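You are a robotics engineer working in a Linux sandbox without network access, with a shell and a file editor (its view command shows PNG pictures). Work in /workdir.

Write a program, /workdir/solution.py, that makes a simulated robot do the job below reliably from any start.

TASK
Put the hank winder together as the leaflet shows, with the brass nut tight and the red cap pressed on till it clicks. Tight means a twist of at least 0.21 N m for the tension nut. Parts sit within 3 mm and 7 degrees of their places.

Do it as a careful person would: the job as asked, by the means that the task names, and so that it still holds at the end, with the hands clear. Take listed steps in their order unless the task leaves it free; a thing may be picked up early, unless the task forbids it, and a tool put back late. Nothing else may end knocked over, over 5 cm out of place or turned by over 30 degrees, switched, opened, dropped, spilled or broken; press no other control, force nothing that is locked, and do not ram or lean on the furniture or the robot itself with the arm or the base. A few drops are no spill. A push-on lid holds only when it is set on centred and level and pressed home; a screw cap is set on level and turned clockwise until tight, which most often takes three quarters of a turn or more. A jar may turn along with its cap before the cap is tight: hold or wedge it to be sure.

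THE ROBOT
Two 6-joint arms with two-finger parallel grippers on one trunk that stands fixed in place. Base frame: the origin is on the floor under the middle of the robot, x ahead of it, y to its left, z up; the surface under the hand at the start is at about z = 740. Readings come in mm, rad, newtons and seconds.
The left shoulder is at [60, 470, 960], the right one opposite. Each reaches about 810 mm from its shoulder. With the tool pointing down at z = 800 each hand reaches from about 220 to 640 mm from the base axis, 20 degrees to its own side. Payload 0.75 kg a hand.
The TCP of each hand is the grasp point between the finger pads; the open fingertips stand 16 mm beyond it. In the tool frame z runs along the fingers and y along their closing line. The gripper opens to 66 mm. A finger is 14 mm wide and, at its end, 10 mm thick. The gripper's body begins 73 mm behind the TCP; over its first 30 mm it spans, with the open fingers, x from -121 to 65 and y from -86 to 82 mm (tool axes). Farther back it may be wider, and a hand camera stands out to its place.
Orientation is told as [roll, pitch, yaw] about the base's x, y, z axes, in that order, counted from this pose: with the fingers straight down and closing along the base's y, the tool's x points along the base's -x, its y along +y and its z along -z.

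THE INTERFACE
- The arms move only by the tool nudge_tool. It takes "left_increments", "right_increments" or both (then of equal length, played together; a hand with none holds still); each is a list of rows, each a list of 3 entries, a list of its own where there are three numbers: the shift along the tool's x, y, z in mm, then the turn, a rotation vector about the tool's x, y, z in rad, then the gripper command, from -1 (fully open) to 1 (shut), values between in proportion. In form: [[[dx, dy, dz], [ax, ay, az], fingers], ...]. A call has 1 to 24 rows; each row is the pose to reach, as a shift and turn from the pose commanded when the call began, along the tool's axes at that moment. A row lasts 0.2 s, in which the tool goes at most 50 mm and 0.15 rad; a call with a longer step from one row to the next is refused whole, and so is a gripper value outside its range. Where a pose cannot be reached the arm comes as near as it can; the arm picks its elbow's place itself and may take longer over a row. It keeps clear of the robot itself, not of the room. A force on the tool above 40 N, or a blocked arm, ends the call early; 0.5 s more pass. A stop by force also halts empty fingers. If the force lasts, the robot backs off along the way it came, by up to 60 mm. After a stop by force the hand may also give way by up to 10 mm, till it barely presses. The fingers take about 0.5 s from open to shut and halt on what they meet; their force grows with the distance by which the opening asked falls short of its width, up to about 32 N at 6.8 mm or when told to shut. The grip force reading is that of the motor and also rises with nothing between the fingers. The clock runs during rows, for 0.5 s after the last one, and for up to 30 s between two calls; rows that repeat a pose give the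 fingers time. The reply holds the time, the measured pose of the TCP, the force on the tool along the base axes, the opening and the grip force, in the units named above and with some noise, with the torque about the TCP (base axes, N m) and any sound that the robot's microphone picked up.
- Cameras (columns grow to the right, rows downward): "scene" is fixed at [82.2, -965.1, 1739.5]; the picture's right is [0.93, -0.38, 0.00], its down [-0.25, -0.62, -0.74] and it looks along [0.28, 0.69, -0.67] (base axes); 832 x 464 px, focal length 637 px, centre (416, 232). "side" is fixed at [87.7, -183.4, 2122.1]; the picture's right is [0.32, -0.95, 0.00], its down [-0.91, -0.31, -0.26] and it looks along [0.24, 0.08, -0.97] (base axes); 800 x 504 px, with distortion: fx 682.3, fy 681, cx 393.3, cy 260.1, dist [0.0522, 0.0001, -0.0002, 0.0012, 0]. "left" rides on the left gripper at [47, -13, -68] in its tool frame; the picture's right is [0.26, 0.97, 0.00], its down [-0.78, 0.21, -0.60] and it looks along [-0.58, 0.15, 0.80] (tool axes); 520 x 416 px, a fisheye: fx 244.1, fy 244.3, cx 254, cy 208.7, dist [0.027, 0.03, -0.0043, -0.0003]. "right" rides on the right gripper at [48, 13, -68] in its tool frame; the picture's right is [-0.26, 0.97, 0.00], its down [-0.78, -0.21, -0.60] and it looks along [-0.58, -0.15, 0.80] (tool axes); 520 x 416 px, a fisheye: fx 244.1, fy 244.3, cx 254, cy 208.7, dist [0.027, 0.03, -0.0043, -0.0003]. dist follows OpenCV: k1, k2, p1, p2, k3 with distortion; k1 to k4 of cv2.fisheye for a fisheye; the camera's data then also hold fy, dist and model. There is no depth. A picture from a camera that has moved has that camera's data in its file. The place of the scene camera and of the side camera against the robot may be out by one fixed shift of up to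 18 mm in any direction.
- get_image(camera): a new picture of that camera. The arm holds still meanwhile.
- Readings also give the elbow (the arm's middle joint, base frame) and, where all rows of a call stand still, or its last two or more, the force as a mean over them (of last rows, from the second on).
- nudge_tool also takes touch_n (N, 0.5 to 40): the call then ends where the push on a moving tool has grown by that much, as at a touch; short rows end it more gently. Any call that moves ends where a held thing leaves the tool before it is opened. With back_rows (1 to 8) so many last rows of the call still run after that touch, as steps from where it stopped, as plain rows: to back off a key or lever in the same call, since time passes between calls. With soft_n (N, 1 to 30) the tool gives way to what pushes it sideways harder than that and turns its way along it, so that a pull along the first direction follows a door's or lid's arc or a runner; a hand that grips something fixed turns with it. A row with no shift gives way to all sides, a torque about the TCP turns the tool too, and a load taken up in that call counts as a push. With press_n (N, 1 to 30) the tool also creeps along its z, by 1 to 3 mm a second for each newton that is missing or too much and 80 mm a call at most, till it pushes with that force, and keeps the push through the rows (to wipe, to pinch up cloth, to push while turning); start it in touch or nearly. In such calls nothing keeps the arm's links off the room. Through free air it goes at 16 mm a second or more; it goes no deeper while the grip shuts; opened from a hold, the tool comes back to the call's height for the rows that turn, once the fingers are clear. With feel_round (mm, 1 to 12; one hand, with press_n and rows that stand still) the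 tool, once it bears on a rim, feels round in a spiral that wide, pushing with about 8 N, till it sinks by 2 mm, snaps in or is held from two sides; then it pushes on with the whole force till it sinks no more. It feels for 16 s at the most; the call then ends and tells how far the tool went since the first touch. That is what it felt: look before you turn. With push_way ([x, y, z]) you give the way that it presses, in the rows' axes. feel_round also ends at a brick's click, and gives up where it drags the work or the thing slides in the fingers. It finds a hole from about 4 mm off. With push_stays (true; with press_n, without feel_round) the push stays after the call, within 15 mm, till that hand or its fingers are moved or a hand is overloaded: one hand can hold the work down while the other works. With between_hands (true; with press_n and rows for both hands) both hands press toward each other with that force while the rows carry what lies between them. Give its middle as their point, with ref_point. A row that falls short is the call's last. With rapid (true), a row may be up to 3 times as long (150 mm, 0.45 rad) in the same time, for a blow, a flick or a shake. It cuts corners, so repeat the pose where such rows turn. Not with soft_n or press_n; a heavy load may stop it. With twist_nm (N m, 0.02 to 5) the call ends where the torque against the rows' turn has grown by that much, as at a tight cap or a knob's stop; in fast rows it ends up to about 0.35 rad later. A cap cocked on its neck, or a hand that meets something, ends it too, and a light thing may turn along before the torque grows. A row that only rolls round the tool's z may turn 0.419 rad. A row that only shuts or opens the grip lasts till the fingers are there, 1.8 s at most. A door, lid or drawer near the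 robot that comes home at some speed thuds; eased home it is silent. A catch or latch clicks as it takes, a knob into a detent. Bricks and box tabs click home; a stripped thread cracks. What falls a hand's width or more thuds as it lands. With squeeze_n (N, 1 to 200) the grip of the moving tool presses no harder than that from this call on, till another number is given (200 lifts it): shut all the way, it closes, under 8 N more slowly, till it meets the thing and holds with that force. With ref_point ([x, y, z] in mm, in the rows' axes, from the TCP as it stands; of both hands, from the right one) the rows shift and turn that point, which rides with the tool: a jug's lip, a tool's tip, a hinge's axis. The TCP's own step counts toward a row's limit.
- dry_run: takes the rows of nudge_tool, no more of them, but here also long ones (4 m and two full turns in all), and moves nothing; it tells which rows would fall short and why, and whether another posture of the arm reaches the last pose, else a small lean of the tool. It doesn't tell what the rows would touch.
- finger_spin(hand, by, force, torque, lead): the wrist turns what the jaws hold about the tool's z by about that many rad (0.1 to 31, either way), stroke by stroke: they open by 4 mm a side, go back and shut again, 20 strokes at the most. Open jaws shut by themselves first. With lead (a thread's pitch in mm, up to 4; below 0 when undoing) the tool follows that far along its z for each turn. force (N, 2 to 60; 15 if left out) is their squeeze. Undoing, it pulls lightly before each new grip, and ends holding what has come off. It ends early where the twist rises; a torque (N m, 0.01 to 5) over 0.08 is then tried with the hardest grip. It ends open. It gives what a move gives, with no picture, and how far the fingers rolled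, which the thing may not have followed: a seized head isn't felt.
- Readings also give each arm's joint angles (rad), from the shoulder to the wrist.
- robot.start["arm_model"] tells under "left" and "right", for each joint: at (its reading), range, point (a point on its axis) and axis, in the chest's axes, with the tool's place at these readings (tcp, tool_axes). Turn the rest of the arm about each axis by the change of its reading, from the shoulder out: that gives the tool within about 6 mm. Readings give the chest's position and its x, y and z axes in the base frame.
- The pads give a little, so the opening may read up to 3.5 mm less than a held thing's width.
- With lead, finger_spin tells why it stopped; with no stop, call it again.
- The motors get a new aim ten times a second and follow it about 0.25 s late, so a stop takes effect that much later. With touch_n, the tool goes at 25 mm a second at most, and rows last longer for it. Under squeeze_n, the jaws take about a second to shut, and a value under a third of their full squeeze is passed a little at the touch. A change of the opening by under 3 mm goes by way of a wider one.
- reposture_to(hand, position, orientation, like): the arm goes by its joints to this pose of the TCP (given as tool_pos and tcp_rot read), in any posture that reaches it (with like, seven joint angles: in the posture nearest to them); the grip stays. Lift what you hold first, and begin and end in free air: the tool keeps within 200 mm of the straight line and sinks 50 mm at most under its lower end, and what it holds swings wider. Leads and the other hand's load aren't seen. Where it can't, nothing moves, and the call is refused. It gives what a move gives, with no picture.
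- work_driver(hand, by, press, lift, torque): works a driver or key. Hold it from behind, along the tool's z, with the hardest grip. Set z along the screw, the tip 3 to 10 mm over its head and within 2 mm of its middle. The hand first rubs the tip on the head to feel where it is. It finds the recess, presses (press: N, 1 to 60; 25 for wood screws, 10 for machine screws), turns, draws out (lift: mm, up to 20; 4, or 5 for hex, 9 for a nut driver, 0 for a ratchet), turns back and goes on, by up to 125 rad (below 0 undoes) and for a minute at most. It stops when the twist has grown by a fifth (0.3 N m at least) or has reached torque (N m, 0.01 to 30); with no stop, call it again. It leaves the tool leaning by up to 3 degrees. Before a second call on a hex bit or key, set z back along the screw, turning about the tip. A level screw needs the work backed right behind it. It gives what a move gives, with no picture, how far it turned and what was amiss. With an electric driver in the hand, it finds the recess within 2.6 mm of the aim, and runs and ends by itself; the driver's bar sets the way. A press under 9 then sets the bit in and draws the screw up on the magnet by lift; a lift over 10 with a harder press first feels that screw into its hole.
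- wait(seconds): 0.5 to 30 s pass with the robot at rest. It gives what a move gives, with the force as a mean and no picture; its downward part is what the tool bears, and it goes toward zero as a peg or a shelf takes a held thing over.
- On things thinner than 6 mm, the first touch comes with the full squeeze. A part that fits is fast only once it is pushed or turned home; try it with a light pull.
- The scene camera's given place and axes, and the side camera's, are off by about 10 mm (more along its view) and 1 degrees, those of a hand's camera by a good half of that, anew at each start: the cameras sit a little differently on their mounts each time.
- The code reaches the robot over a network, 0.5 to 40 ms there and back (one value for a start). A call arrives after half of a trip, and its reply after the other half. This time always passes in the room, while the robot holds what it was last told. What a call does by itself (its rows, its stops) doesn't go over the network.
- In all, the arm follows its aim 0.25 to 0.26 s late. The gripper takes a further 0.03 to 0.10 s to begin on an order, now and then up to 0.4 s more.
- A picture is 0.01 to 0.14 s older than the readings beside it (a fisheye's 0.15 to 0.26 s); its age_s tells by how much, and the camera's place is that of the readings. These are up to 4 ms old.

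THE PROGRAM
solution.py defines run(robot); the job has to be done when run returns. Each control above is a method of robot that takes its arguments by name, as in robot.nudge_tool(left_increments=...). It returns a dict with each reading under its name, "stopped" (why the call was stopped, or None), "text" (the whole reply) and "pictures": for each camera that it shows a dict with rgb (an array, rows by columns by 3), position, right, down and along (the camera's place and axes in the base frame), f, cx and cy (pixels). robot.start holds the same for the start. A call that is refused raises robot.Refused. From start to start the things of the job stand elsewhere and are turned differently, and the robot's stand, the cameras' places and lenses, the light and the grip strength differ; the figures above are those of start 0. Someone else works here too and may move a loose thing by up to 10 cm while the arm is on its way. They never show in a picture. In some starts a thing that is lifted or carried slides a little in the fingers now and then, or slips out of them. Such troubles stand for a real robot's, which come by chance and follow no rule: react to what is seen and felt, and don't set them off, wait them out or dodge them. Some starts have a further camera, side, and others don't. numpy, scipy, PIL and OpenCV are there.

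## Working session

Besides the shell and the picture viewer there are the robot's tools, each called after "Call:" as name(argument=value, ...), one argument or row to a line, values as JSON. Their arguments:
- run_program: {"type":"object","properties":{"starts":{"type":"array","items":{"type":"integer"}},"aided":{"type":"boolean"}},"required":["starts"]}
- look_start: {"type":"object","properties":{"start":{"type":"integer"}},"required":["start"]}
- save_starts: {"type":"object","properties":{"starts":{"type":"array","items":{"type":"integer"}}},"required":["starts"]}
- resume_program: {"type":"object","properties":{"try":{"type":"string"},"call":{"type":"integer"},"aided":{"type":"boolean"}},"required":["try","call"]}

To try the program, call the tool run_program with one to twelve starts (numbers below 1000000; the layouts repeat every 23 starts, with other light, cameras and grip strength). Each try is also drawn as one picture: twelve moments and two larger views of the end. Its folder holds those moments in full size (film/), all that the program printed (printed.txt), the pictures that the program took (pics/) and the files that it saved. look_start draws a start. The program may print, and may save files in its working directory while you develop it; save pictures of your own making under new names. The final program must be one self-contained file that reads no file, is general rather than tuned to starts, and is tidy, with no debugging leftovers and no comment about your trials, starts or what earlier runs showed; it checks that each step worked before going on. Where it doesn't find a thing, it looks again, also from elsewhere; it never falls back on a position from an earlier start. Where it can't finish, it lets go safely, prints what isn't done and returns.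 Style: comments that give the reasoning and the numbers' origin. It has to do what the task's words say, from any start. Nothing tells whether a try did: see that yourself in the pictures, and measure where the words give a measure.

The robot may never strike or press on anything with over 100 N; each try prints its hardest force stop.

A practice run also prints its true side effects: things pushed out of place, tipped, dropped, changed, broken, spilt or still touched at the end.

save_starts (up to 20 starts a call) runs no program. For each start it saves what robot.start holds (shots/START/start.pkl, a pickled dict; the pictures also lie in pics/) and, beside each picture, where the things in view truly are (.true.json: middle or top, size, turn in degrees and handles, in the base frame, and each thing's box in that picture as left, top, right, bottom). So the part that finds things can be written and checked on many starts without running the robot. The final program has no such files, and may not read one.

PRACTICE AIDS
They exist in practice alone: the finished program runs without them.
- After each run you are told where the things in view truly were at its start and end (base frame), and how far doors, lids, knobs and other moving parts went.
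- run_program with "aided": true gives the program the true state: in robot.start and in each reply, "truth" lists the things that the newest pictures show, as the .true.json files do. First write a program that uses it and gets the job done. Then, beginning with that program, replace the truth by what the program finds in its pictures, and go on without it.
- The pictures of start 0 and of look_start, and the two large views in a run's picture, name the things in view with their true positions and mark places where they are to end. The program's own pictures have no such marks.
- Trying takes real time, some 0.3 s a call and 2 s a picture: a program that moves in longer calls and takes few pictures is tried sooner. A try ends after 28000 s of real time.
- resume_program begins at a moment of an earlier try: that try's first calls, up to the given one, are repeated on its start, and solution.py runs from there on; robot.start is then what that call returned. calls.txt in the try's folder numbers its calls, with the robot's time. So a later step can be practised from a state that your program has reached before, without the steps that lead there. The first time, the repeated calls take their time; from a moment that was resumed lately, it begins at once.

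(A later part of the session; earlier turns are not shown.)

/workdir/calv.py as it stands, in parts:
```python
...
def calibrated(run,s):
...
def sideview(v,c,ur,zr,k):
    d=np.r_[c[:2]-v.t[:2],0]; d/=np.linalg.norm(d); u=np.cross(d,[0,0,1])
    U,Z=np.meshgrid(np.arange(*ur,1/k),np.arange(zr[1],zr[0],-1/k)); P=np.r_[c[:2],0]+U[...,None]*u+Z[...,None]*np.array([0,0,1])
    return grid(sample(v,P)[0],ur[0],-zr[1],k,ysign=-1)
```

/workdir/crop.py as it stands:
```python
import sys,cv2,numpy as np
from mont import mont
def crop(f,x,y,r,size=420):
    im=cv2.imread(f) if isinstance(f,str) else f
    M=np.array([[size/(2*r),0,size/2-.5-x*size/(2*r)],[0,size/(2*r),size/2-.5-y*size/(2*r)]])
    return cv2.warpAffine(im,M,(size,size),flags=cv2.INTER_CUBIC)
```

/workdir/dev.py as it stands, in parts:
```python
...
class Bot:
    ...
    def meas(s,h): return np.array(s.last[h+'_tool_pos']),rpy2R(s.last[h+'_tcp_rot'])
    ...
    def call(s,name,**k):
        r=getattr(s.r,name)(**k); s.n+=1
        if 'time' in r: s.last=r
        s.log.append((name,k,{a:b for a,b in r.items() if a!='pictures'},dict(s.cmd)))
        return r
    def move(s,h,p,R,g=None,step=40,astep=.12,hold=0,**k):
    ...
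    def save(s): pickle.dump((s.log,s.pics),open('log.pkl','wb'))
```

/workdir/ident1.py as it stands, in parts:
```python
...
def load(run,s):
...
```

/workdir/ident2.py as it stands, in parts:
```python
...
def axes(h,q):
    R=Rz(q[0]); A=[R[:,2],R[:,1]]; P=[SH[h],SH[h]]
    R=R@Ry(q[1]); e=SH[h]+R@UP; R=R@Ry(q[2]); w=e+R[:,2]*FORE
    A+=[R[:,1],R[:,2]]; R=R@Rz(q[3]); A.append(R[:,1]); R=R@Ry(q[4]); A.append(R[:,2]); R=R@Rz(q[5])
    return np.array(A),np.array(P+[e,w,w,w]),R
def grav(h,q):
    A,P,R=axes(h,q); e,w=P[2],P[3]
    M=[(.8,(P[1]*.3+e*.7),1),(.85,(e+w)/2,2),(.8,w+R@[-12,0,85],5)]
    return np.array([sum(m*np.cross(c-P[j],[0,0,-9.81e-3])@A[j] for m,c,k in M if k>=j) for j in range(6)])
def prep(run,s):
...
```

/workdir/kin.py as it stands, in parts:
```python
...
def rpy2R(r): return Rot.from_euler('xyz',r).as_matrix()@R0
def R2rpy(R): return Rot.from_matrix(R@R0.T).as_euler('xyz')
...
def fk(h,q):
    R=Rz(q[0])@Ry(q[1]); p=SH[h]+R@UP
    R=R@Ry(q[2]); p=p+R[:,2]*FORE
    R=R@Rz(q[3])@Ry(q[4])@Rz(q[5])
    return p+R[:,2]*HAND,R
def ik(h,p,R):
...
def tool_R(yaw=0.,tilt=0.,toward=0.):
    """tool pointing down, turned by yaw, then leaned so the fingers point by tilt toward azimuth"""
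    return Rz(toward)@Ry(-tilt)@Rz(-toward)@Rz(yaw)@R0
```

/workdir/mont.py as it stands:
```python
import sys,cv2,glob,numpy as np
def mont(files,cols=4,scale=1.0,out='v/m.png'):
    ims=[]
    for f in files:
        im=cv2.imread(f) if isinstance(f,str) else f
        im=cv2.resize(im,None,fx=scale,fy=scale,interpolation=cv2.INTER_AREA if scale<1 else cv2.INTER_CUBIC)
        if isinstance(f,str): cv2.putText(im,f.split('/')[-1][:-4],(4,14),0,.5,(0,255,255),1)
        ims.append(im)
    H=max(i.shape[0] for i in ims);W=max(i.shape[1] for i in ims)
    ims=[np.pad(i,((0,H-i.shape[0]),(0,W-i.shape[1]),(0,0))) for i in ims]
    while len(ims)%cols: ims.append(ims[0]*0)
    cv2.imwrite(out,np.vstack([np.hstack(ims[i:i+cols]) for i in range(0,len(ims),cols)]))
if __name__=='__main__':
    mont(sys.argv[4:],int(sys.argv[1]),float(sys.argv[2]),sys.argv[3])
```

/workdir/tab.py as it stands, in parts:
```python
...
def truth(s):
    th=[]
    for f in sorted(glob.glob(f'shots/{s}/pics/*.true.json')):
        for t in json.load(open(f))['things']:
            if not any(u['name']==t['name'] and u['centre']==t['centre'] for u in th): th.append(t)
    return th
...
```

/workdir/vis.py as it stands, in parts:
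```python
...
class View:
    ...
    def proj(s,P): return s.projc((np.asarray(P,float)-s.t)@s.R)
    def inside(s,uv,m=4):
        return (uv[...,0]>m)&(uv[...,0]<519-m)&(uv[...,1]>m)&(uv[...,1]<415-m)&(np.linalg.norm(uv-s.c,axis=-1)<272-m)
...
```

View /workdir/v/m.png

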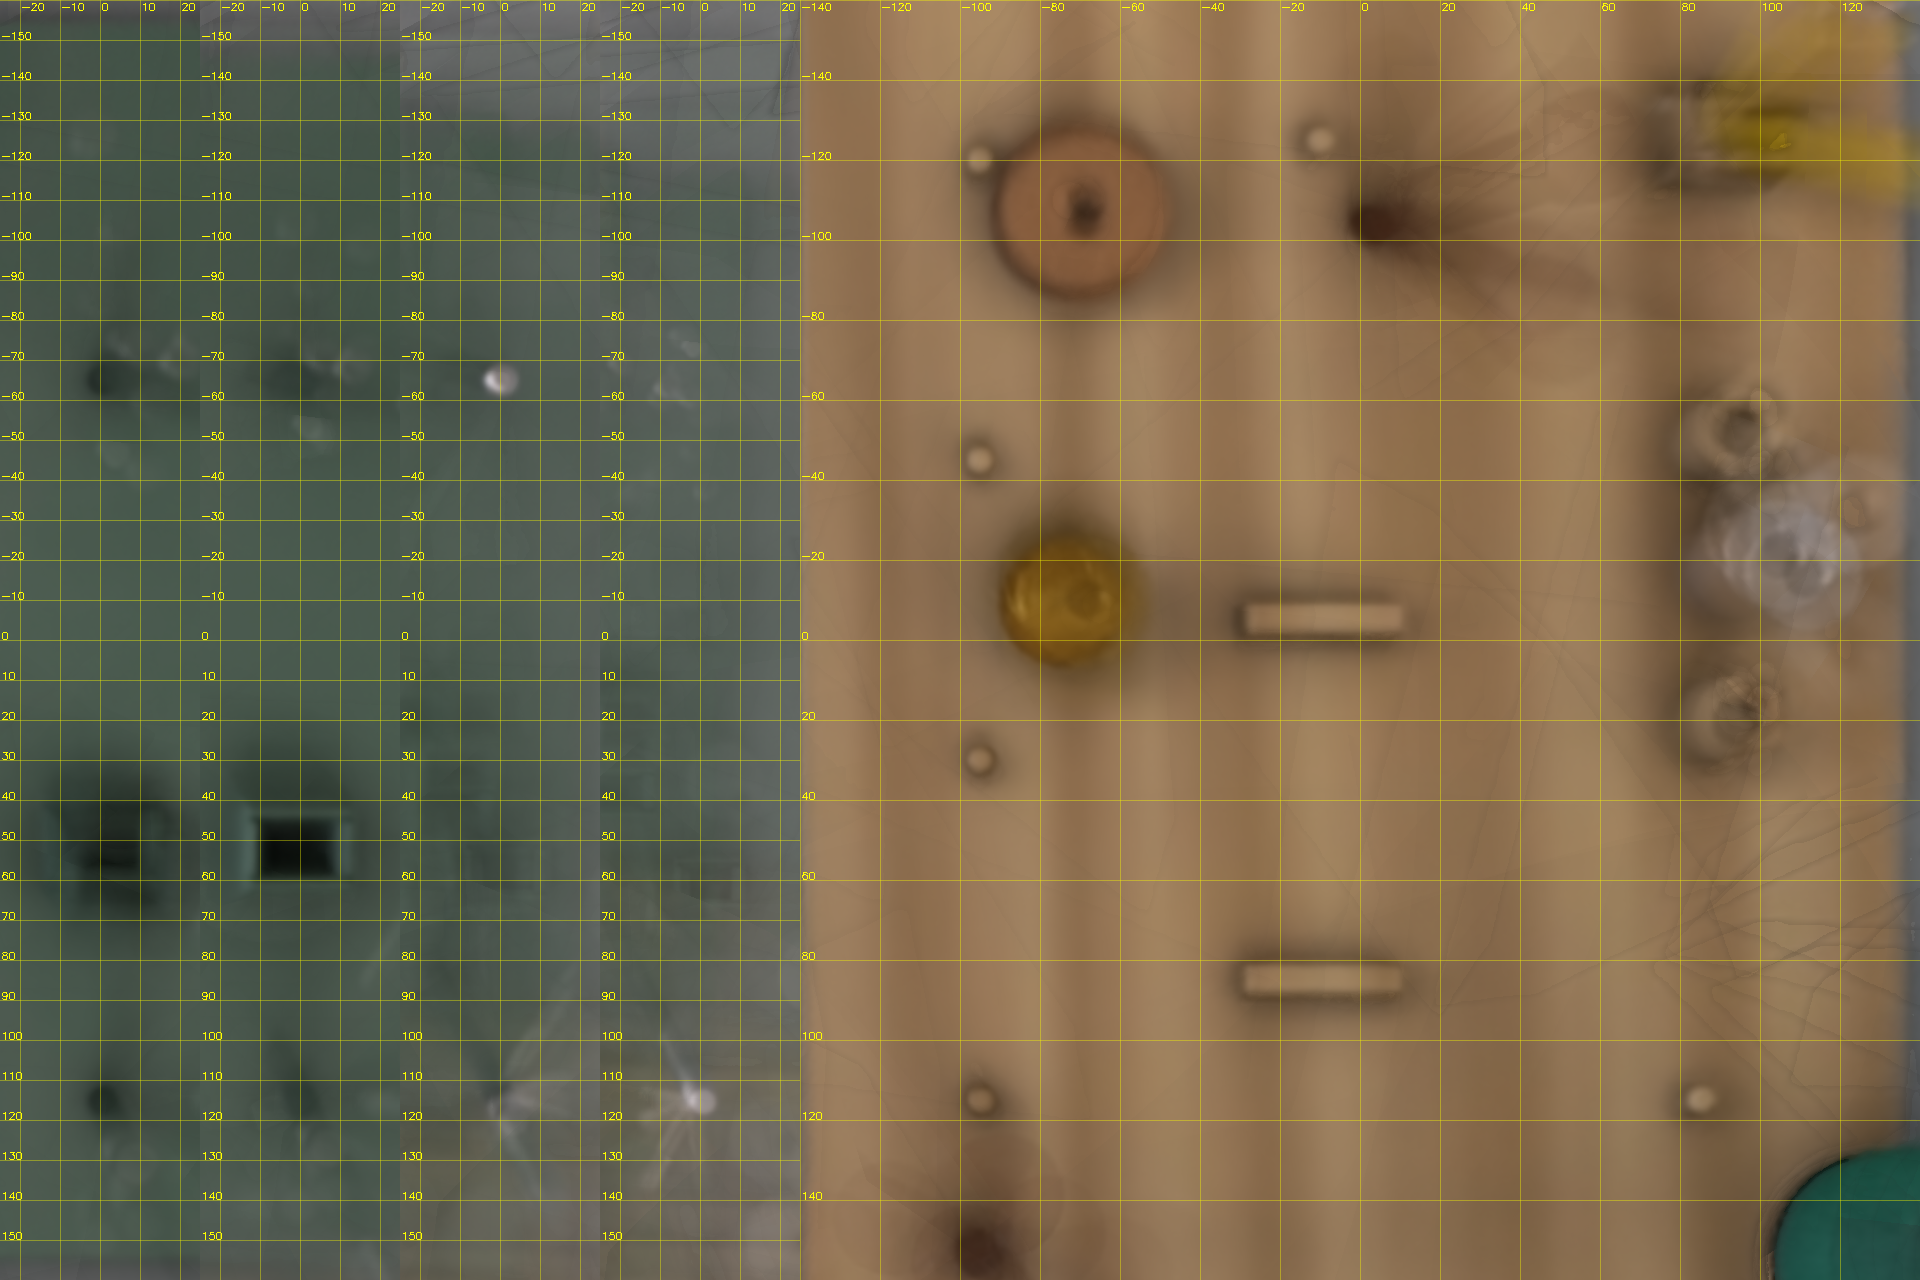

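```bash
cd /workdir; cat > t.py <<'E'
from calv import *
best={}
for run,s in (('005_start0',0),('006_start2',2),('006_start9',9),('006_start12',12),('006_start19',19)):
    V,poses,X=calibrated(run,s); b=poses['base']
    th=[(t['name'],np.array(t['centre']),t['foot_top_z']) for t in truth(s) if 'size' in t and t['tilt']==0 and t['size'][0]<60 and 'ead' not in t['name']]
    th+=[('sp1',np.r_[b[0],b[1]+115,810],(754,834)),('sp2',np.r_[b[0],b[1]-65,790],(754,810)),('sock',np.r_[b[0],b[1]+52,770],(754,775))]
    for n,c,z in th:
        for v in V:
            d=c-v.t; L=np.linalg.norm(d); uv=v.proj(c)
            if not v.inside(uv,30) or v.width<60 or (uv[1]>130 and abs(uv[0]-262)>55): continue
            sc=np.hypot(d[0],d[1])/L/L
            best.setdefault(n,[]).append((sc,run,sideview(v,c,(-30,30),(z[0]-8,z[0]+87),5) if sc>.002 else None))
            best[n]=sorted(best[n],key=lambda a:-a[0])[:2]
print({n:[a[:2] for a in b] for n,b in best.items()})
mont([a[2] for n in best for a in best[n] if a[2] is not None],6)
E
python3 t.py | tail -12 | cut -c1-300
```

```text
    ('base', 'size') [-0.7  -0.65  1.33  4.95] +- [0. 0. 0. 0.]
['foot'] med 0.107 p90 0.506 resid [0.13 0.12 0.13] [0.02 0.03 0.03]
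    ('left', 'off') [ 0.81  0.19 -0.37 -2.2  -1.12  1.41] +- [0.04 0.06 0.07 0.02 0.06 1.04]
    ('left', 'mnt') [-1.99 -1.99 -1.64 -0.65 -0.28  0.07] +- [0.31 0.84 0.35 0.03 0.03 1.04]
    ('left', 'foot') [-4.6   0.4   1.06] +- [0.37 0.31 0.61]
    ('right', 'off') [ 0.3   0.05 -0.24 -0.58 -1.01 -1.16] +- [0.04 0.05 0.07 0.02 0.07 1.05]
    ('right', 'mnt') [ 7.25  2.43 -0.03  0.33 -0.28 -0.27] +- [0.31 1.01 0.36 0.02 0.03 1.05]
    ('right', 'foot') [-3.78 -0.38 -1.75] +- [0.31 0.24 0.62]
    ('wood', 'pose') [ 0.11 -0.22  0.03] +- [0.1  0.05 0.02]
    ('wood', 'size') [ 0. -0. -0.  3.] +- [0. 0. 0. 0.]
    ('base', 'size') [-0.7  -0.65  1.33  4.95] +- [0. 0. 0. 0.]
{'cork drag washer': [(np.float64(0.005267147096342881), '005_start0'), (np.float64(0.0051657303568468284), '005_start0')], 'feed spool': [(np.float64(0.005007963094213975), '005_start0'), (np.float64(0.003461162021507036), '005_start0')], 'tension cone': [(np.float64(0.0030150982581270453), '005_st
```

View /workdir/v/m.png

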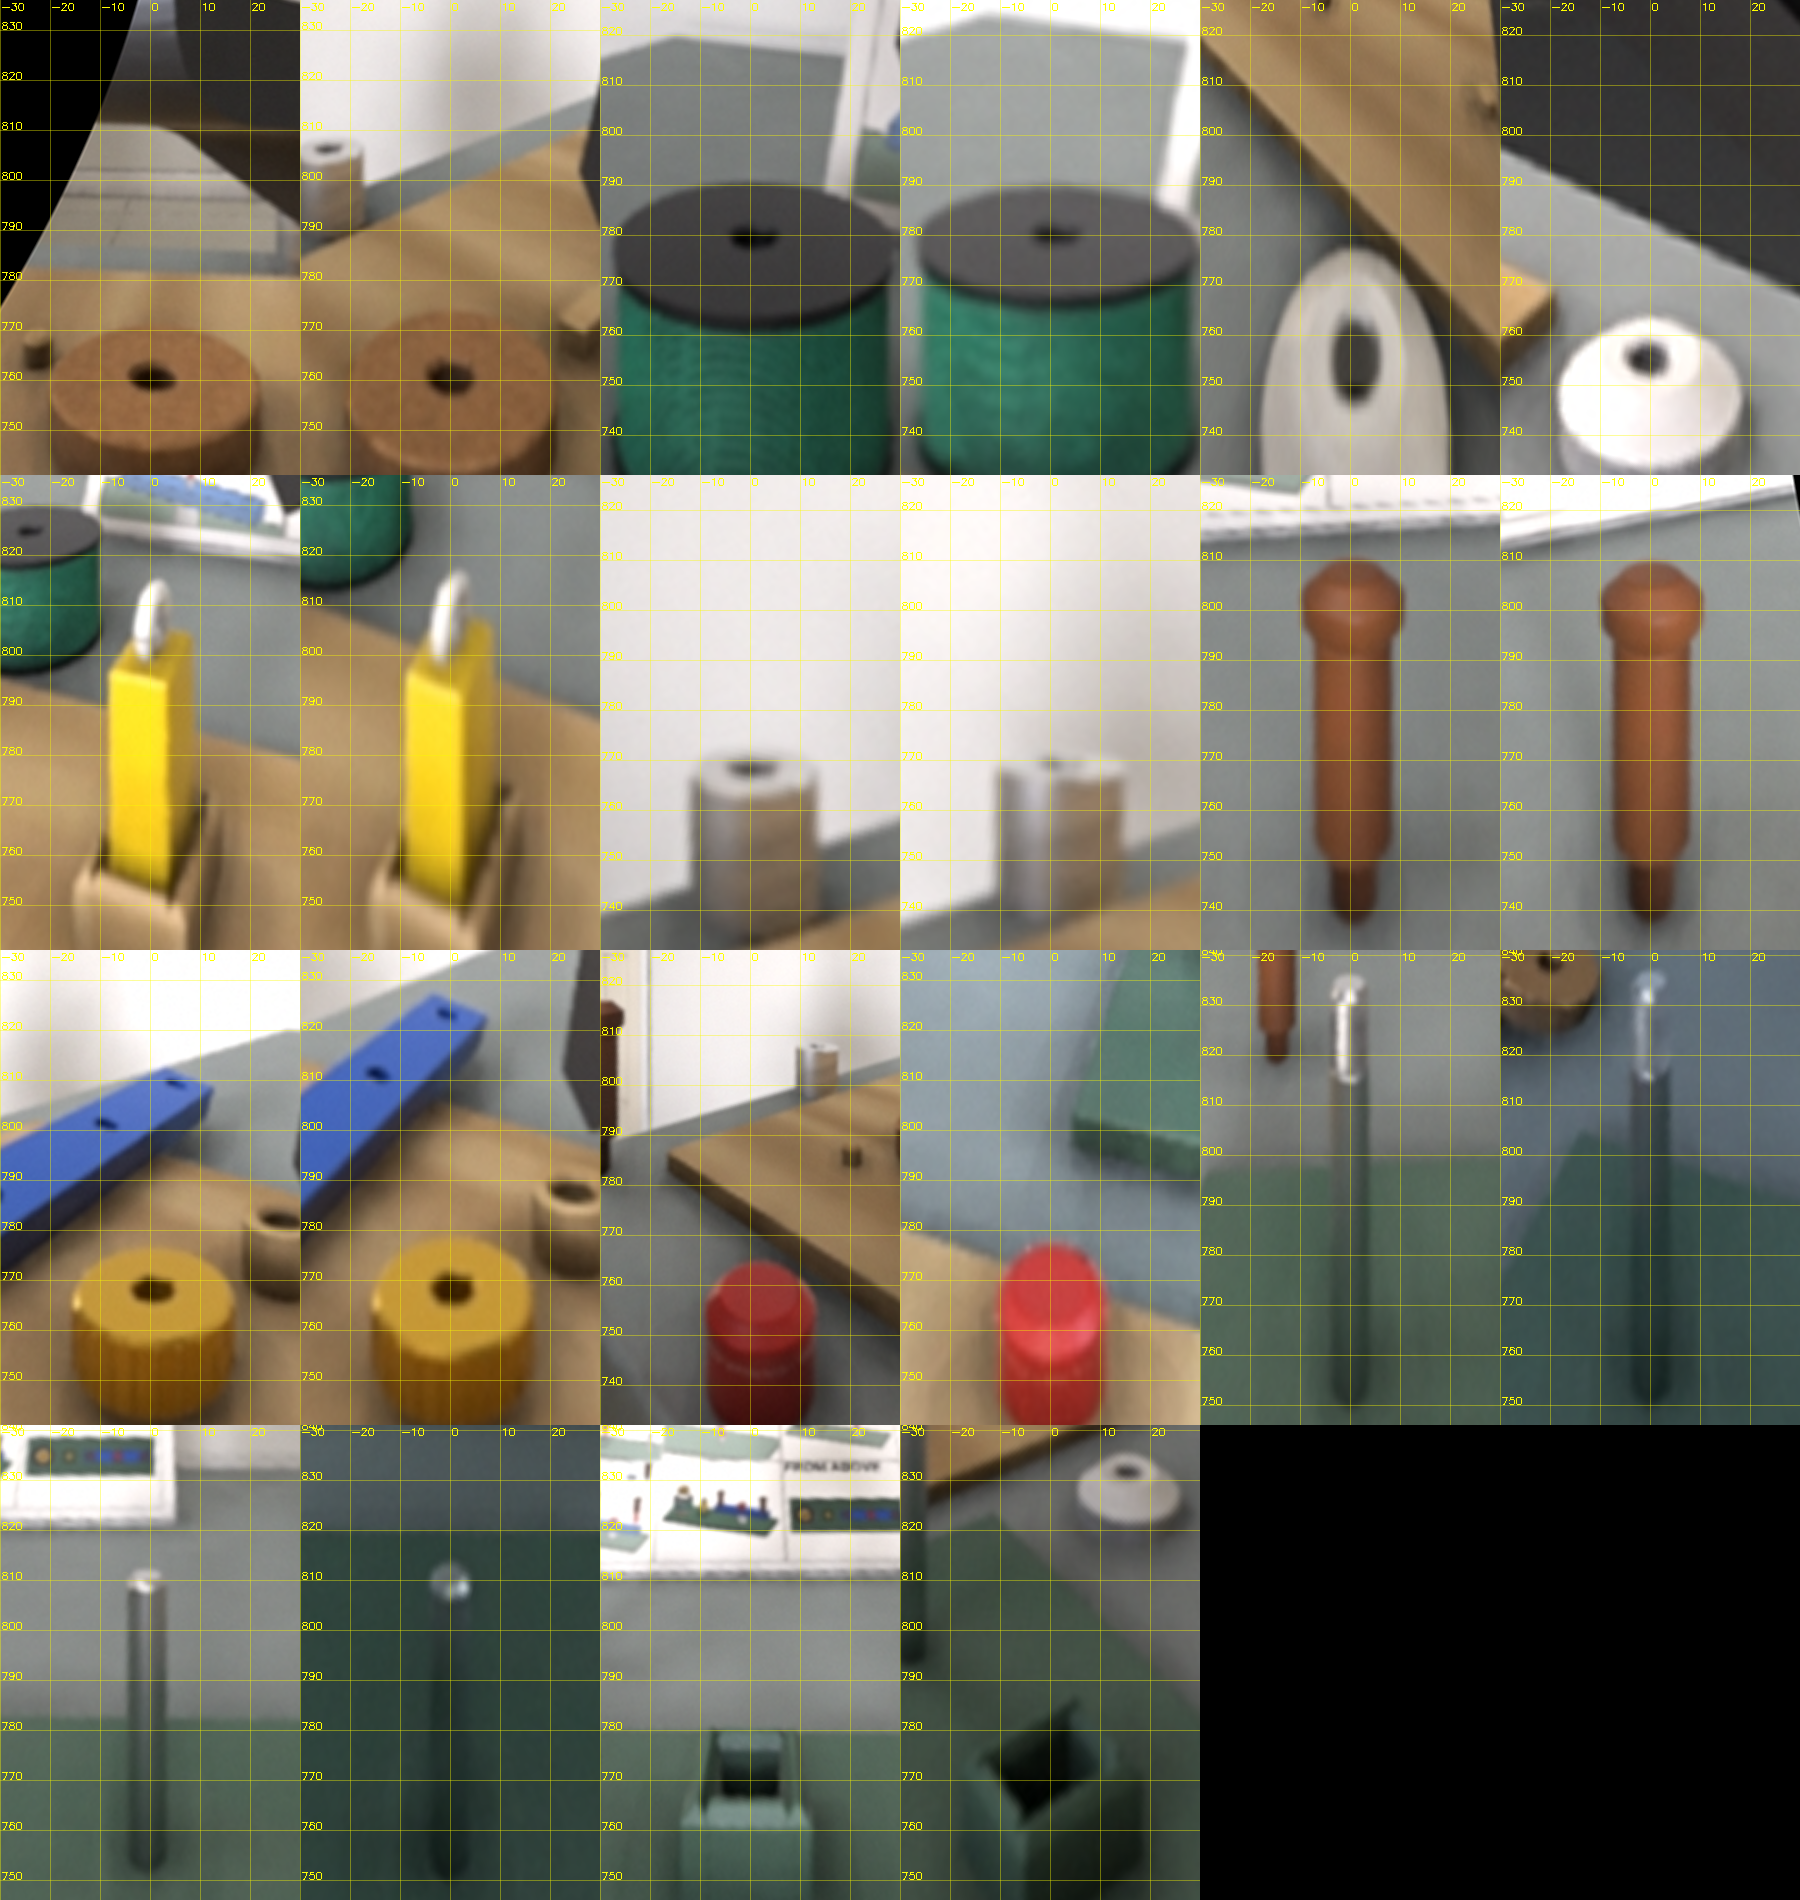

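```bash
cd /workdir
cat > t.py <<'E'
from ident2 import *
for s in (2,9,12,19):
    V,poses=prep(f'006_start{s}',s)
    for h in('left','right'):
        W=[v for v in V if v.h==h]; e=np.degrees(np.array([v.q-v.qc for v in W])); d=np.array([v.dirs for v in W]); tau=np.array([grav(h,v.q) for v in W])
        print(s,h)
        for j in range(6):
            A=np.c_[d[:,j],tau[:,j],d[:,j]*abs(tau[:,j]),np.ones(len(W))] if j in(1,2,4) else np.c_[d[:,j],tau[:,j]]
            w=np.ones(len(W))
            for _ in range(10):
                c=np.linalg.lstsq(A*w[:,None],e[:,j]*w,rcond=None)[0]; r=e[:,j]-A@c; w=1/np.sqrt(1+(r/.08)**2)
            print('   ',j,c,'res',np.percentile(abs(r),[50,80,95]),'tau',tau[:,j].min().round(2),tau[:,j].max().round(2))
E
python3 t.py
```

```text
2 left
    0 [-0.11  0.  ] res [0.09 0.18 0.3 ] tau 0.0 0.0
    1 [-0.1   0.15 -0.14 -0.62] res [0.12 0.4  0.94] tau 4.49 9.79
    2 [-1.88 -0.22  0.43  0.64] res [0.2  0.51 0.89] tau 2.99 3.83
    3 [0.08 0.98] res [0.15 0.38 0.84] tau -0.27 0.19
    4 [-0.24  0.73  0.59  0.  ] res [0.12 0.34 0.53] tau -0.15 0.39
    5 [-0.22  1.47] res [0.13 0.33 0.52] tau -0.05 0.05
2 right
    0 [-0.03  0.  ] res [0.17 0.28 0.38] tau 0.0 0.0
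    1 [-0.47  0.16 -0.07 -0.81] res [0.17 0.39 1.02] tau 2.73 9.39
    2 [ 0.74 -0.74 -0.35  2.63] res [0.16 0.43 0.65] tau 3.02 3.91
    3 [-0.1   1.15] res [0.27 0.59 0.99] tau -0.26 0.25
    4 [-0.15 -0.52 -0.41  0.16] res [0.12 0.39 0.51] tau -0.08 0.42
    5 [-0.29 -4.26] res [0.22 0.47 0.84] tau -0.04 0.04
9 left
    0 [-0.14  0.  ] res [0.07 0.17 0.44] tau 0.0 0.0
    1 [-0.83  0.22 -0.01 -0.93] res [0.1  0.28 0.9 ] tau 2.99 9.36
    2 [-0.1  -0.54 -0.07  1.83] res [0.19 0.4  0.75] tau 3.0 3.86
    3 [-0.04 -0.28] res [0.29 0.56 0.65] tau -0.38 0.23
    4 [ 0.07  0.36 -1.03 -0.  ] res [0.21 0.33 0.65] tau -0.21 0.39
    5 [-0.14  2.29] res [0.23 0.38 0.6 ] tau -0.05 0.03
9 right
    0 [-0.08  0.  ] res [0.12 0.19 0.32] tau 0.0 0.0
    1 [-0.84  0.03 -0.   -0.07] res [0.16 0.38 1.04] tau 3.4 9.45
    2 [-0.96  0.14  0.21 -0.4 ] res [0.18 0.61 0.95] tau 2.99 3.88
    3 [-0.15  0.31] res [0.28 0.55 1.22] tau -0.29 0.26
    4 [ 0.02  0.75 -0.34 -0.04] res [0.16 0.36 0.59] tau -0.18 0.38
    5 [-0.23 -7.34] res [0.23 0.49 0.87] tau -0.03 0.05
12 left
    0 [-0.08  0.  ] res [0.12 0.15 0.32] tau 0.0 0.0
    1 [-0.65  0.08 -0.05 -0.1 ] res [0.17 0.43 0.66] tau 4.01 9.91
    2 [-4.43 -1.97  1.13  6.94] res [0.18 0.51 0.98] tau 3.22 3.86
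    3 [-0.02  0.52] res [0.25 0.45 0.65] tau -0.32 0.31
    4 [-0.1   1.46  0.51 -0.05] res [0.15 0.34 0.58] tau -0.09 0.34
    5 [-0.09 -5.46] res [0.19 0.3  0.7 ] tau -0.05 0.05
12 right
    0 [-0.13  0.  ] res [0.07 0.14 0.26] tau 0.0 0.0
    1 [-0.31  0.08 -0.1  -0.13] res [0.11 0.26 2.  ] tau 4.34 9.35
    2 [-1.22  0.04  0.25  0.09] res [0.17 0.41 0.98] tau 2.78 3.77
    3 [-0.19 -1.26] res [0.44 0.64 1.06] tau -0.31 0.22
    4 [-0.14  0.04  0.1  -0.11] res [0.12 0.3  0.4 ] tau -0.1 0.42
    5 [  0.02 -11.21] res [0.26 0.5  0.76] tau -0.04 0.03
19 left
    0 [-0.11  0.  ] res [0.06 0.12 0.28] tau 0.0 0.0
    1 [-0.54  0.18 -0.06 -0.72] res [0.09 0.33 1.8 ] tau 3.27 9.88
    2 [-0.78 -0.55  0.12  1.78] res [0.16 0.6  1.08] tau 2.89 3.84
    3 [-0.25 -1.49] res [0.13 0.25 0.51] tau -0.21 0.27
    4 [-0.13  1.05 -0.1  -0.  ] res [0.09 0.24 0.56] tau -0.1 0.35
    5 [-0.15  3.57] res [0.12 0.34 0.61] tau -0.04 0.05
19 right
    0 [-0.11  0.  ] res [0.07 0.11 0.25] tau 0.0 0.0
    1 [-0.72  0.13 -0.05 -0.67] res [0.12 0.21 0.49] tau 2.25 9.82
    2 [-0.49  0.62  0.03 -1.95] res [0.14 0.43 0.98] tau 2.83 3.94
    3 [0.04 1.05] res [0.25 0.66 0.86] tau -0.19 0.19
    4 [ 0.04 -1.15 -1.96 -0.12] res [0.16 0.31 0.53] tau -0.14 0.43
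    5 [-0.08 -1.04] res [0.17 0.38 0.53] tau -0.04 0.04
```

```bash
cd /workdir; cat > t.py <<'E'
from ident2 import *
from scipy.optimize import least_squares
for s in (2,9,19):
    log,pics=pickle.load(open(f'runs/006_start{s}/log.pkl','rb')); del pics
    st=pickle.load(open(f'shots/{s}/start.pkl','rb'))
    for h in('left','right'):
        p0=np.array(st[h+'_tool_pos']); Ra=rpy2R(st[h+'_tcp_rot'])
        D=[]; qs=[ik(h,p0,Ra)]
        for name,k,r,cmd in log:
            if name=='nudge_tool' and h+'_increments' in k:
                p=np.array(r[h+'_tool_pos']); R=rpy2R(r[h+'_tcp_rot']); q=ik(h,p,R); A,P,_=axes(h,q)
                if q is None: continue
                tq=(np.cross(A,p-P)@r[h+'_ft_force'])/1000+A@r[h+'_torque']; qs.append(q)
                D.append((cmd[h],q,tq,grav(h,q),qs[-1]-qs[-2]))
        Q=np.array([d[1] for d in D]); T=np.array([d[2] for d in D]); G=np.array([d[3] for d in D]); dq=np.array([d[4] for d in D])
        def E(x):
            Rd=rv(x[3:]); return np.degrees(np.array([ik(h,p0+x[:3]+Rd@(d[0][0]-p0),Rd@d[0][1]) for d in D])-Q)
        def res(x,out=False):
            e=E(x); rs=[]
            for j in range(6):
                A=np.c_[T[:,j],G[:,j]] if j in(1,2,4) else T[:,[j]]
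                c=np.linalg.lstsq(A,e[:,j],rcond=None)[0]; rs.append(e[:,j]-A@c)
                if out:
                    up=dq[:,j]>.05; dn=dq[:,j]<-.05
                    print('   ',j,c,'rms',rs[-1].std().round(3),'e up',np.percentile(e[up,j],[10,50,90]),'e dn',np.percentile(e[dn,j],[10,50,90]),'T',np.median(T[up,j]).round(2),np.median(T[dn,j]).round(2))
            return np.concatenate(rs)
        x=least_squares(res,np.zeros(6),x_scale=[1,1,1,.002,.002,.002],diff_step=None).x
        print(s,h,x[:3],R2rpy(rv(x[3:])@Ra)*1000,st[h+'_tcp_rot']); res(x,True)
E
python3 t.py
```

```text
2 left [ 0.58 -0.65  3.46] [2.1  5.76 0.27] [0.012, 0.009, 0.0]
    0 [-0.05] rms 0.172 e up [-0.16  0.12  0.31] e dn [-0.24 -0.11 -0.03] T -0.12 0.32
    1 [ 0.23 -0.08] rms 0.894 e up [0.15 0.47 0.57] e dn [-1.93 -1.25 -0.76] T 1.92 0.31
    2 [-0.09 -0.02] rms 0.307 e up [0.03 0.34 0.51] e dn [-0.98 -0.69 -0.28] T -4.4 6.19
    3 [-0.32] rms 0.227 e up [-0.28  0.01  0.18] e dn [-0.39 -0.07  0.12] T 0.04 -0.03
    4 [ 0.03 -1.13] rms 0.25 e up [-0.15  0.12  0.45] e dn [-0.51 -0.35 -0.07] T 2.06 -2.19
    5 [-2.39] rms 0.265 e up [-0.28  0.22  0.43] e dn [-0.49 -0.17  0.09] T -0.04 0.02
2 right [1.64 0.31 3.92] [1.65 1.9  2.84] [-0.01, 0.007, 0.002]
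    0 [-0.06] rms 0.139 e up [-0.09  0.08  0.18] e dn [-0.24 -0.04  0.19] T -0.09 0.08
    1 [0.01 0.  ] rms 0.703 e up [0.31 0.54 0.71] e dn [-1.73 -0.83 -0.21] T 1.57 -0.18
    2 [-0.11 -0.14] rms 0.344 e up [-0.47 -0.08  0.14] e dn [-1.46 -1.2  -0.72] T -3.99 5.59
    3 [-0.65] rms 0.226 e up [-0.04  0.19  0.3 ] e dn [-0.35 -0.05  0.15] T -0.05 0.0
    4 [ 0.08 -0.69] rms 0.268 e up [-0.08  0.16  0.48] e dn [-0.87 -0.38 -0.2 ] T 2.79 -2.17
    5 [-1.71] rms 0.329 e up [-0.03  0.07  0.51] e dn [-0.64 -0.38  0.01] T 0.01 0.06
9 left [ 1.65 -1.35  2.54] [0.68 0.77 1.01] [0.005, 0.011, 0.0]
    0 [-0.1] rms 0.194 e up [0.01 0.11 0.3 ] e dn [-0.28 -0.11  0.06] T -0.46 0.22
    1 [ 0.15 -0.06] rms 0.801 e up [-0.02  0.27  0.41] e dn [-1.89 -1.27  0.15] T 1.85 -0.31
    2 [-0.09 -0.11] rms 0.296 e up [-0.97  0.05  0.27] e dn [-1.2  -0.93 -0.62] T -4.4 5.97
    3 [0.02] rms 0.231 e up [-0.14  0.04  0.35] e dn [-0.54 -0.2   0.02] T -0.04 0.02
    4 [ 0.04 -1.  ] rms 0.251 e up [-0.03  0.22  0.45] e dn [-0.57 -0.27  0.16] T 2.63 1.37
    5 [-0.74] rms 0.315 e up [-0.18  0.21  0.56] e dn [-0.46 -0.29  0.07] T 0.0 0.02
9 right [1.5  1.45 3.87] [2.77 3.13 1.5 ] [-0.009, 0.007, 0.002]
    0 [-0.08] rms 0.152 e up [-0.05  0.07  0.19] e dn [-0.26 -0.08  0.07] T -0.34 0.42
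    1 [ 0.29 -0.05] rms 0.821 e up [0.5  0.73 1.11] e dn [-1.3  -1.06 -0.49] T 2.01 -0.07
    2 [-0.08 -0.16] rms 0.316 e up [-0.26 -0.14  0.21] e dn [-1.67 -0.91 -0.77] T -5.03 6.36
    3 [-0.2] rms 0.285 e up [-0.21 -0.06  0.44] e dn [-0.33  0.03  0.29] T -0.07 0.05
    4 [ 0.02 -0.78] rms 0.295 e up [-0.18  0.08  0.65] e dn [-0.53 -0.28  0.04] T 3.54 -2.13
    5 [-0.44] rms 0.32 e up [-0.18  0.23  0.49] e dn [-0.46 -0.23  0.06] T 0.01 0.03
19 left [ 0.91 -0.69  2.5 ] [ 2.56 -1.64 -3.2 ] [0.009, 0.007, -0.002]
    0 [-0.08] rms 0.13 e up [0.01 0.1  0.19] e dn [-0.22 -0.13  0.06] T -0.16 0.07
    1 [ 0.38 -0.14] rms 0.698 e up [0.03 0.28 0.48] e dn [-1.94 -1.   -0.22] T 2.34 -0.01
    2 [-0.08 -0.06] rms 0.26 e up [-0.59  0.19  0.45] e dn [-1.04 -0.67 -0.44] T -4.59 6.43
    3 [-0.5] rms 0.178 e up [-0.1   0.21  0.38] e dn [-0.22 -0.11 -0.03] T -0.09 0.05
    4 [ 0.03 -1.21] rms 0.274 e up [-0.15  0.11  0.4 ] e dn [-0.69 -0.5  -0.02] T 2.34 -2.15
    5 [0.34] rms 0.258 e up [0.08 0.28 0.51] e dn [-0.3  -0.12  0.19] T -0.01 0.0
19 right [-0.46  0.35  3.88] [-0.99  3.    1.01] [-0.011, 0.007, 0.0]
    0 [-0.16] rms 0.15 e up [-0.    0.15  0.19] e dn [-0.2  -0.1   0.01] T -0.33 0.24
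    1 [ 0.13 -0.12] rms 1.015 e up [0.1  0.37 0.53] e dn [-2.06 -1.41 -0.73] T 1.16 -0.1
    2 [-0.08 -0.01] rms 0.3 e up [0.15 0.4  0.6 ] e dn [-1.01 -0.56 -0.01] T -4.77 5.45
    3 [-0.59] rms 0.215 e up [-0.25  0.1   0.32] e dn [-0.3  -0.    0.32] T 0.02 0.05
    4 [ 0.02 -0.84] rms 0.275 e up [-0.21 -0.    0.52] e dn [-0.53 -0.31  0.06] T 2.12 -2.3
    5 [-0.54] rms 0.252 e up [-0.08  0.13  0.42] e dn [-0.43 -0.23  0.06] T -0.0 -0.01
```

```bash
cd /workdir; cat > solution.py <<'E'
import sys
sys.path.insert(0,'/workdir')
from dev import *
def run(robot):
    b=Bot(robot); d=np.radians; h='right'
    b.cmd[h]=(b.cmd[h][0]+[1,1,3.5],tool_R())
    def qm(): return ik(h,*b.meas(h))
    def rep(tag):
        qc=ik(h,*b.cmd[h]); print(tag,'t',b.last['time'],'dp',b.meas(h)[0]-b.cmd[h][0],'e',np.degrees(qc-qm()).round(2),'q',np.degrees(qm()-qa).round(2),'F',b.last[h+'_ft_force'],b.last[h+'_torque'])
    A=(np.array([440,-260,900.]),tool_R(d(20))); qa=ik(h,*A)
    B=(np.array([300,-60,960.]),tool_R(d(80),d(25),d(60)))
    for i in range(3):
        b.move(h,*B); rep('B'); b.move(h,*A); rep('A')
    for i in range(3): b.call('wait',seconds=1); rep('wait')
    b.move(h,*B,step=15,astep=.05); b.move(h,*A,step=10,astep=.04); rep('Aslow')
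    for j,st in ((1,.3),(2,.2),(0,.08),(4,.15),(3,.15),(5,.15)):
        q=qa.copy()
        for sg in [1]*4+[-1]*11+[1]*9:
            q[j]+=d(st)*sg; b.move(h,*fk(h,q)); print(j,np.degrees(q-qa)[j].round(2),np.degrees(qm()-qa).round(2),b.last[h+'_ft_force'])
        b.move(h,*A)
    b.move(h,A[0]+[0,0,60],A[1]); rep('up')
    for i in range(12): b.move(h,b.cmd[h][0]-[0,0,5],A[1]); rep('dn')
    for i in range(8): b.move(h,b.cmd[h][0]+[0,0,5],A[1]); rep('up')
    b.save()
E
```

```text
(no output)
```

Call:
run_program(
  starts=[2],
  aided=true,
)

```text
start 2: the program ran to its end; ended at 157 s after 183 calls; force stops 0; side effects: none; picture: runs/007_start2/film.png
truly, at the start (base frame, mm): cork drag washer middle [344.0, -1.0, 754.0], turned -108.0 degrees; feed spool middle [572.0, 161.0, 769.0], turned 95.0 degrees; tension cone middle [611.0, -104.0, 748.0], turned 69.0 degrees; line guide middle [576.0, -24.0, 782.0], turned -92.0 degrees; arm bush middle [358.0, 130.0, 763.0], turned -2.0 degrees; winding arm middle [480.0, 144.0, 765.0], turned -92.0 degrees; hank peg middle [531.0, 49.0, 782.0], turned -140.0 degrees; hank peg middle [390.0, 286.0, 773.0], turned 73.0 degrees; tension nut middle [418.0, 55.0, 758.0], turned -78.0 degrees; spindle cap middle [497.0, -48.0, 758.0], turned -54.0 degrees; winder parts board middle [489.0, 103.0, 752.0], turned -92.0 degrees; winder base middle [460.0, -265.0, 787.0], turned -90.0 degrees
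truly, at the end (base frame, mm): cork drag washer middle [344.0, -1.0, 754.0], turned -108.0 degrees; feed spool middle [572.0, 161.0, 769.0], turned 95.0 degrees; tension cone middle [611.0, -104.0, 748.0], turned 69.0 degrees; line guide middle [576.0, -24.0, 782.0], turned -92.0 degrees; arm bush middle [358.0, 130.0, 763.0], turned -2.0 degrees; winding arm middle [480.0, 144.0, 765.0], turned -92.0 degrees; hank peg middle [531.0, 49.0, 782.0], turned -140.0 degrees; hank peg middle [390.0, 286.0, 773.0], turned 73.0 degrees; tension nut middle [418.0, 55.0, 758.0], turned -78.0 degrees; spindle cap middle [497.0, -48.0, 758.0], turned -54.0 degrees; winder base middle [460.0, -265.0, 787.0], turned -90.0 degrees; winder parts board middle [489.0, 103.0, 752.0], turned -92.0 degrees; yellow beaded hook middle [377.0, -558.0, 756.0], turned -82.0 degrees; blue beaded hook middle [463.0, -575.0, 756.0], turned -96.0 degrees; red beaded hook middle [559.0, -562.0, 756.0], turned -76.0 degrees; yellow rig braid middle [391.0, -663.0, 750.0]
0.18 -2.06 -4.24  0.39  7.22 -0.29] F [9.1, 4.7, 3.5] [-0.16, 0.39, 0.04]
dn t 146.4 dp [-0.6 -0.6 -1.9] e [ 0.18 -0.37  0.18 -0.35 -0.46  0.28] q [-0.18 -1.99 -3.67  0.35  6.31 -0.28] F [7.4, 3.9, 5.1] [-0.2, 0.42, -0.03]
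dn t 147.2 dp [-0.7 -0.2  0. ] e [ 0.16 -0.09  0.13 -0.42 -0.39  0.29] q [-0.16 -1.98 -3.07  0.42  5.39 -0.29] F [6.1, 3.4, 5.6] [-0.16, 0.42, -0.01]
dn t 147.9 dp [-0.9 -0.5  2.3] e [ 0.14  0.29  0.02 -0.32 -0.38  0.24] q [-0.14 -2.04 -2.43  0.32  4.54 -0.24] F [2.9, 2.7, 6.6] [-0.19, 0.4, -0.04]
dn t 148.6 dp [-0.5 -0.3  3.1] e [ 0.14  0.26  0.22 -0.32 -0.56  0.13] q [-0.14 -1.69 -2.11  0.32  3.88 -0.13] F [3.3, 1.1, 6.6] [-0.19, 0.44, -0.01]
dn t 149.3 dp [-0.8 -0.9  3.8] e [ 0.18  0.49  0.02 -0.3  -0.47  0.17] q [-0.18 -1.58 -1.42  0.3   2.95 -0.17] F [3.0, 2.3, 6.4] [-0.15, 0.44, -0.04]
dn t 150.1 dp [-0.8 -0.6  3.3] e [ 0.16  0.37  0.11 -0.32 -0.54  0.16] q [-0.16 -1.1  -1.02  0.32  2.2  -0.16] F [3.2, 2.2, 6.8] [-0.18, 0.38, -0.02]
dn t 150.8 dp [-1.2 -1.   3.8] e [ 0.18  0.5  -0.   -0.33 -0.57  0.18] q [-0.18 -0.88 -0.45  0.33  1.39 -0.18] F [2.7, 0.8, 6.7] [-0.19, 0.4, -0.02]
dn t 151.5 dp [-0.8 -0.7  3. ] e [ 0.17  0.37  0.05 -0.33 -0.48  0.18] q [-0.17 -0.37 -0.05  0.33  0.48 -0.18] F [3.8, 2.6, 6.5] [-0.16, 0.4, 0.03]
up t 152.3 dp [-2.1 -1.3 -2.1] e [ 0.16 -0.02 -0.41 -0.33 -0.04  0.17] q [-0.16 -0.36 -0.03  0.33  0.87 -0.17] F [-8.7, -4.6, -2.2] [0.22, -0.35, 0.01]
up t 153.0 dp [-3.9 -2.3 -6.9] e [ 0.15 -0.36 -0.87 -0.3   0.17  0.15] q [-0.15 -0.38 -0.04  0.3   1.48 -0.15] F [-9.4, -5.0, -3.6] [0.25, -0.37, -0.03]
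up t 153.7 dp [-4.  -2.6 -9.4] e [ 0.2  -0.69 -0.87 -0.36  0.16  0.27] q [-0.2  -0.39 -0.53  0.36  2.32 -0.27] F [-6.6, -5.2, -5.5] [0.24, -0.35, 0.0]
up t 154.4 dp [ -4.7  -2.8 -12.3] e [ 0.15 -0.98 -1.03 -0.29  0.25  0.14] q [-0.15 -0.45 -0.87  0.29  3.07 -0.14] F [-5.4, -3.4, -7.1] [0.25, -0.39, -0.02]
up t 155.2 dp [ -4.2  -2.4 -14. ] e [ 0.15 -1.32 -0.84 -0.33  0.18  0.15] q [-0.15 -0.44 -1.57  0.33  3.98 -0.15] F [-2.9, -3.0, -8.1] [0.27, -0.39, 0.0]
up t 155.9 dp [ -4.3  -2.  -15.7] e [ 0.07 -1.61 -0.74 -0.25  0.06  0.15] q [-0.07 -0.46 -2.2   0.25  4.94 -0.15] F [-0.9, -2.5, -9.5] [0.26, -0.37, 0.03]
up t 156.6 dp [ -4.5  -2.3 -16.6] e [ 0.1  -1.65 -0.86 -0.27  0.11  0.18] q [-0.1  -0.72 -2.62  0.27  5.74 -0.18] F [-1.3, -1.7, -8.8] [0.23, -0.37, 0.03]
up t 157.3 dp [ -4.3  -2.1 -16.1] e [ 0.09 -1.62 -0.79 -0.27  0.02  0.17] q [-0.09 -1.03 -3.26  0.27  6.69 -0.17] F [-1.0, -0.7, -8.8] [0.26, -0.36, 0.02]
```

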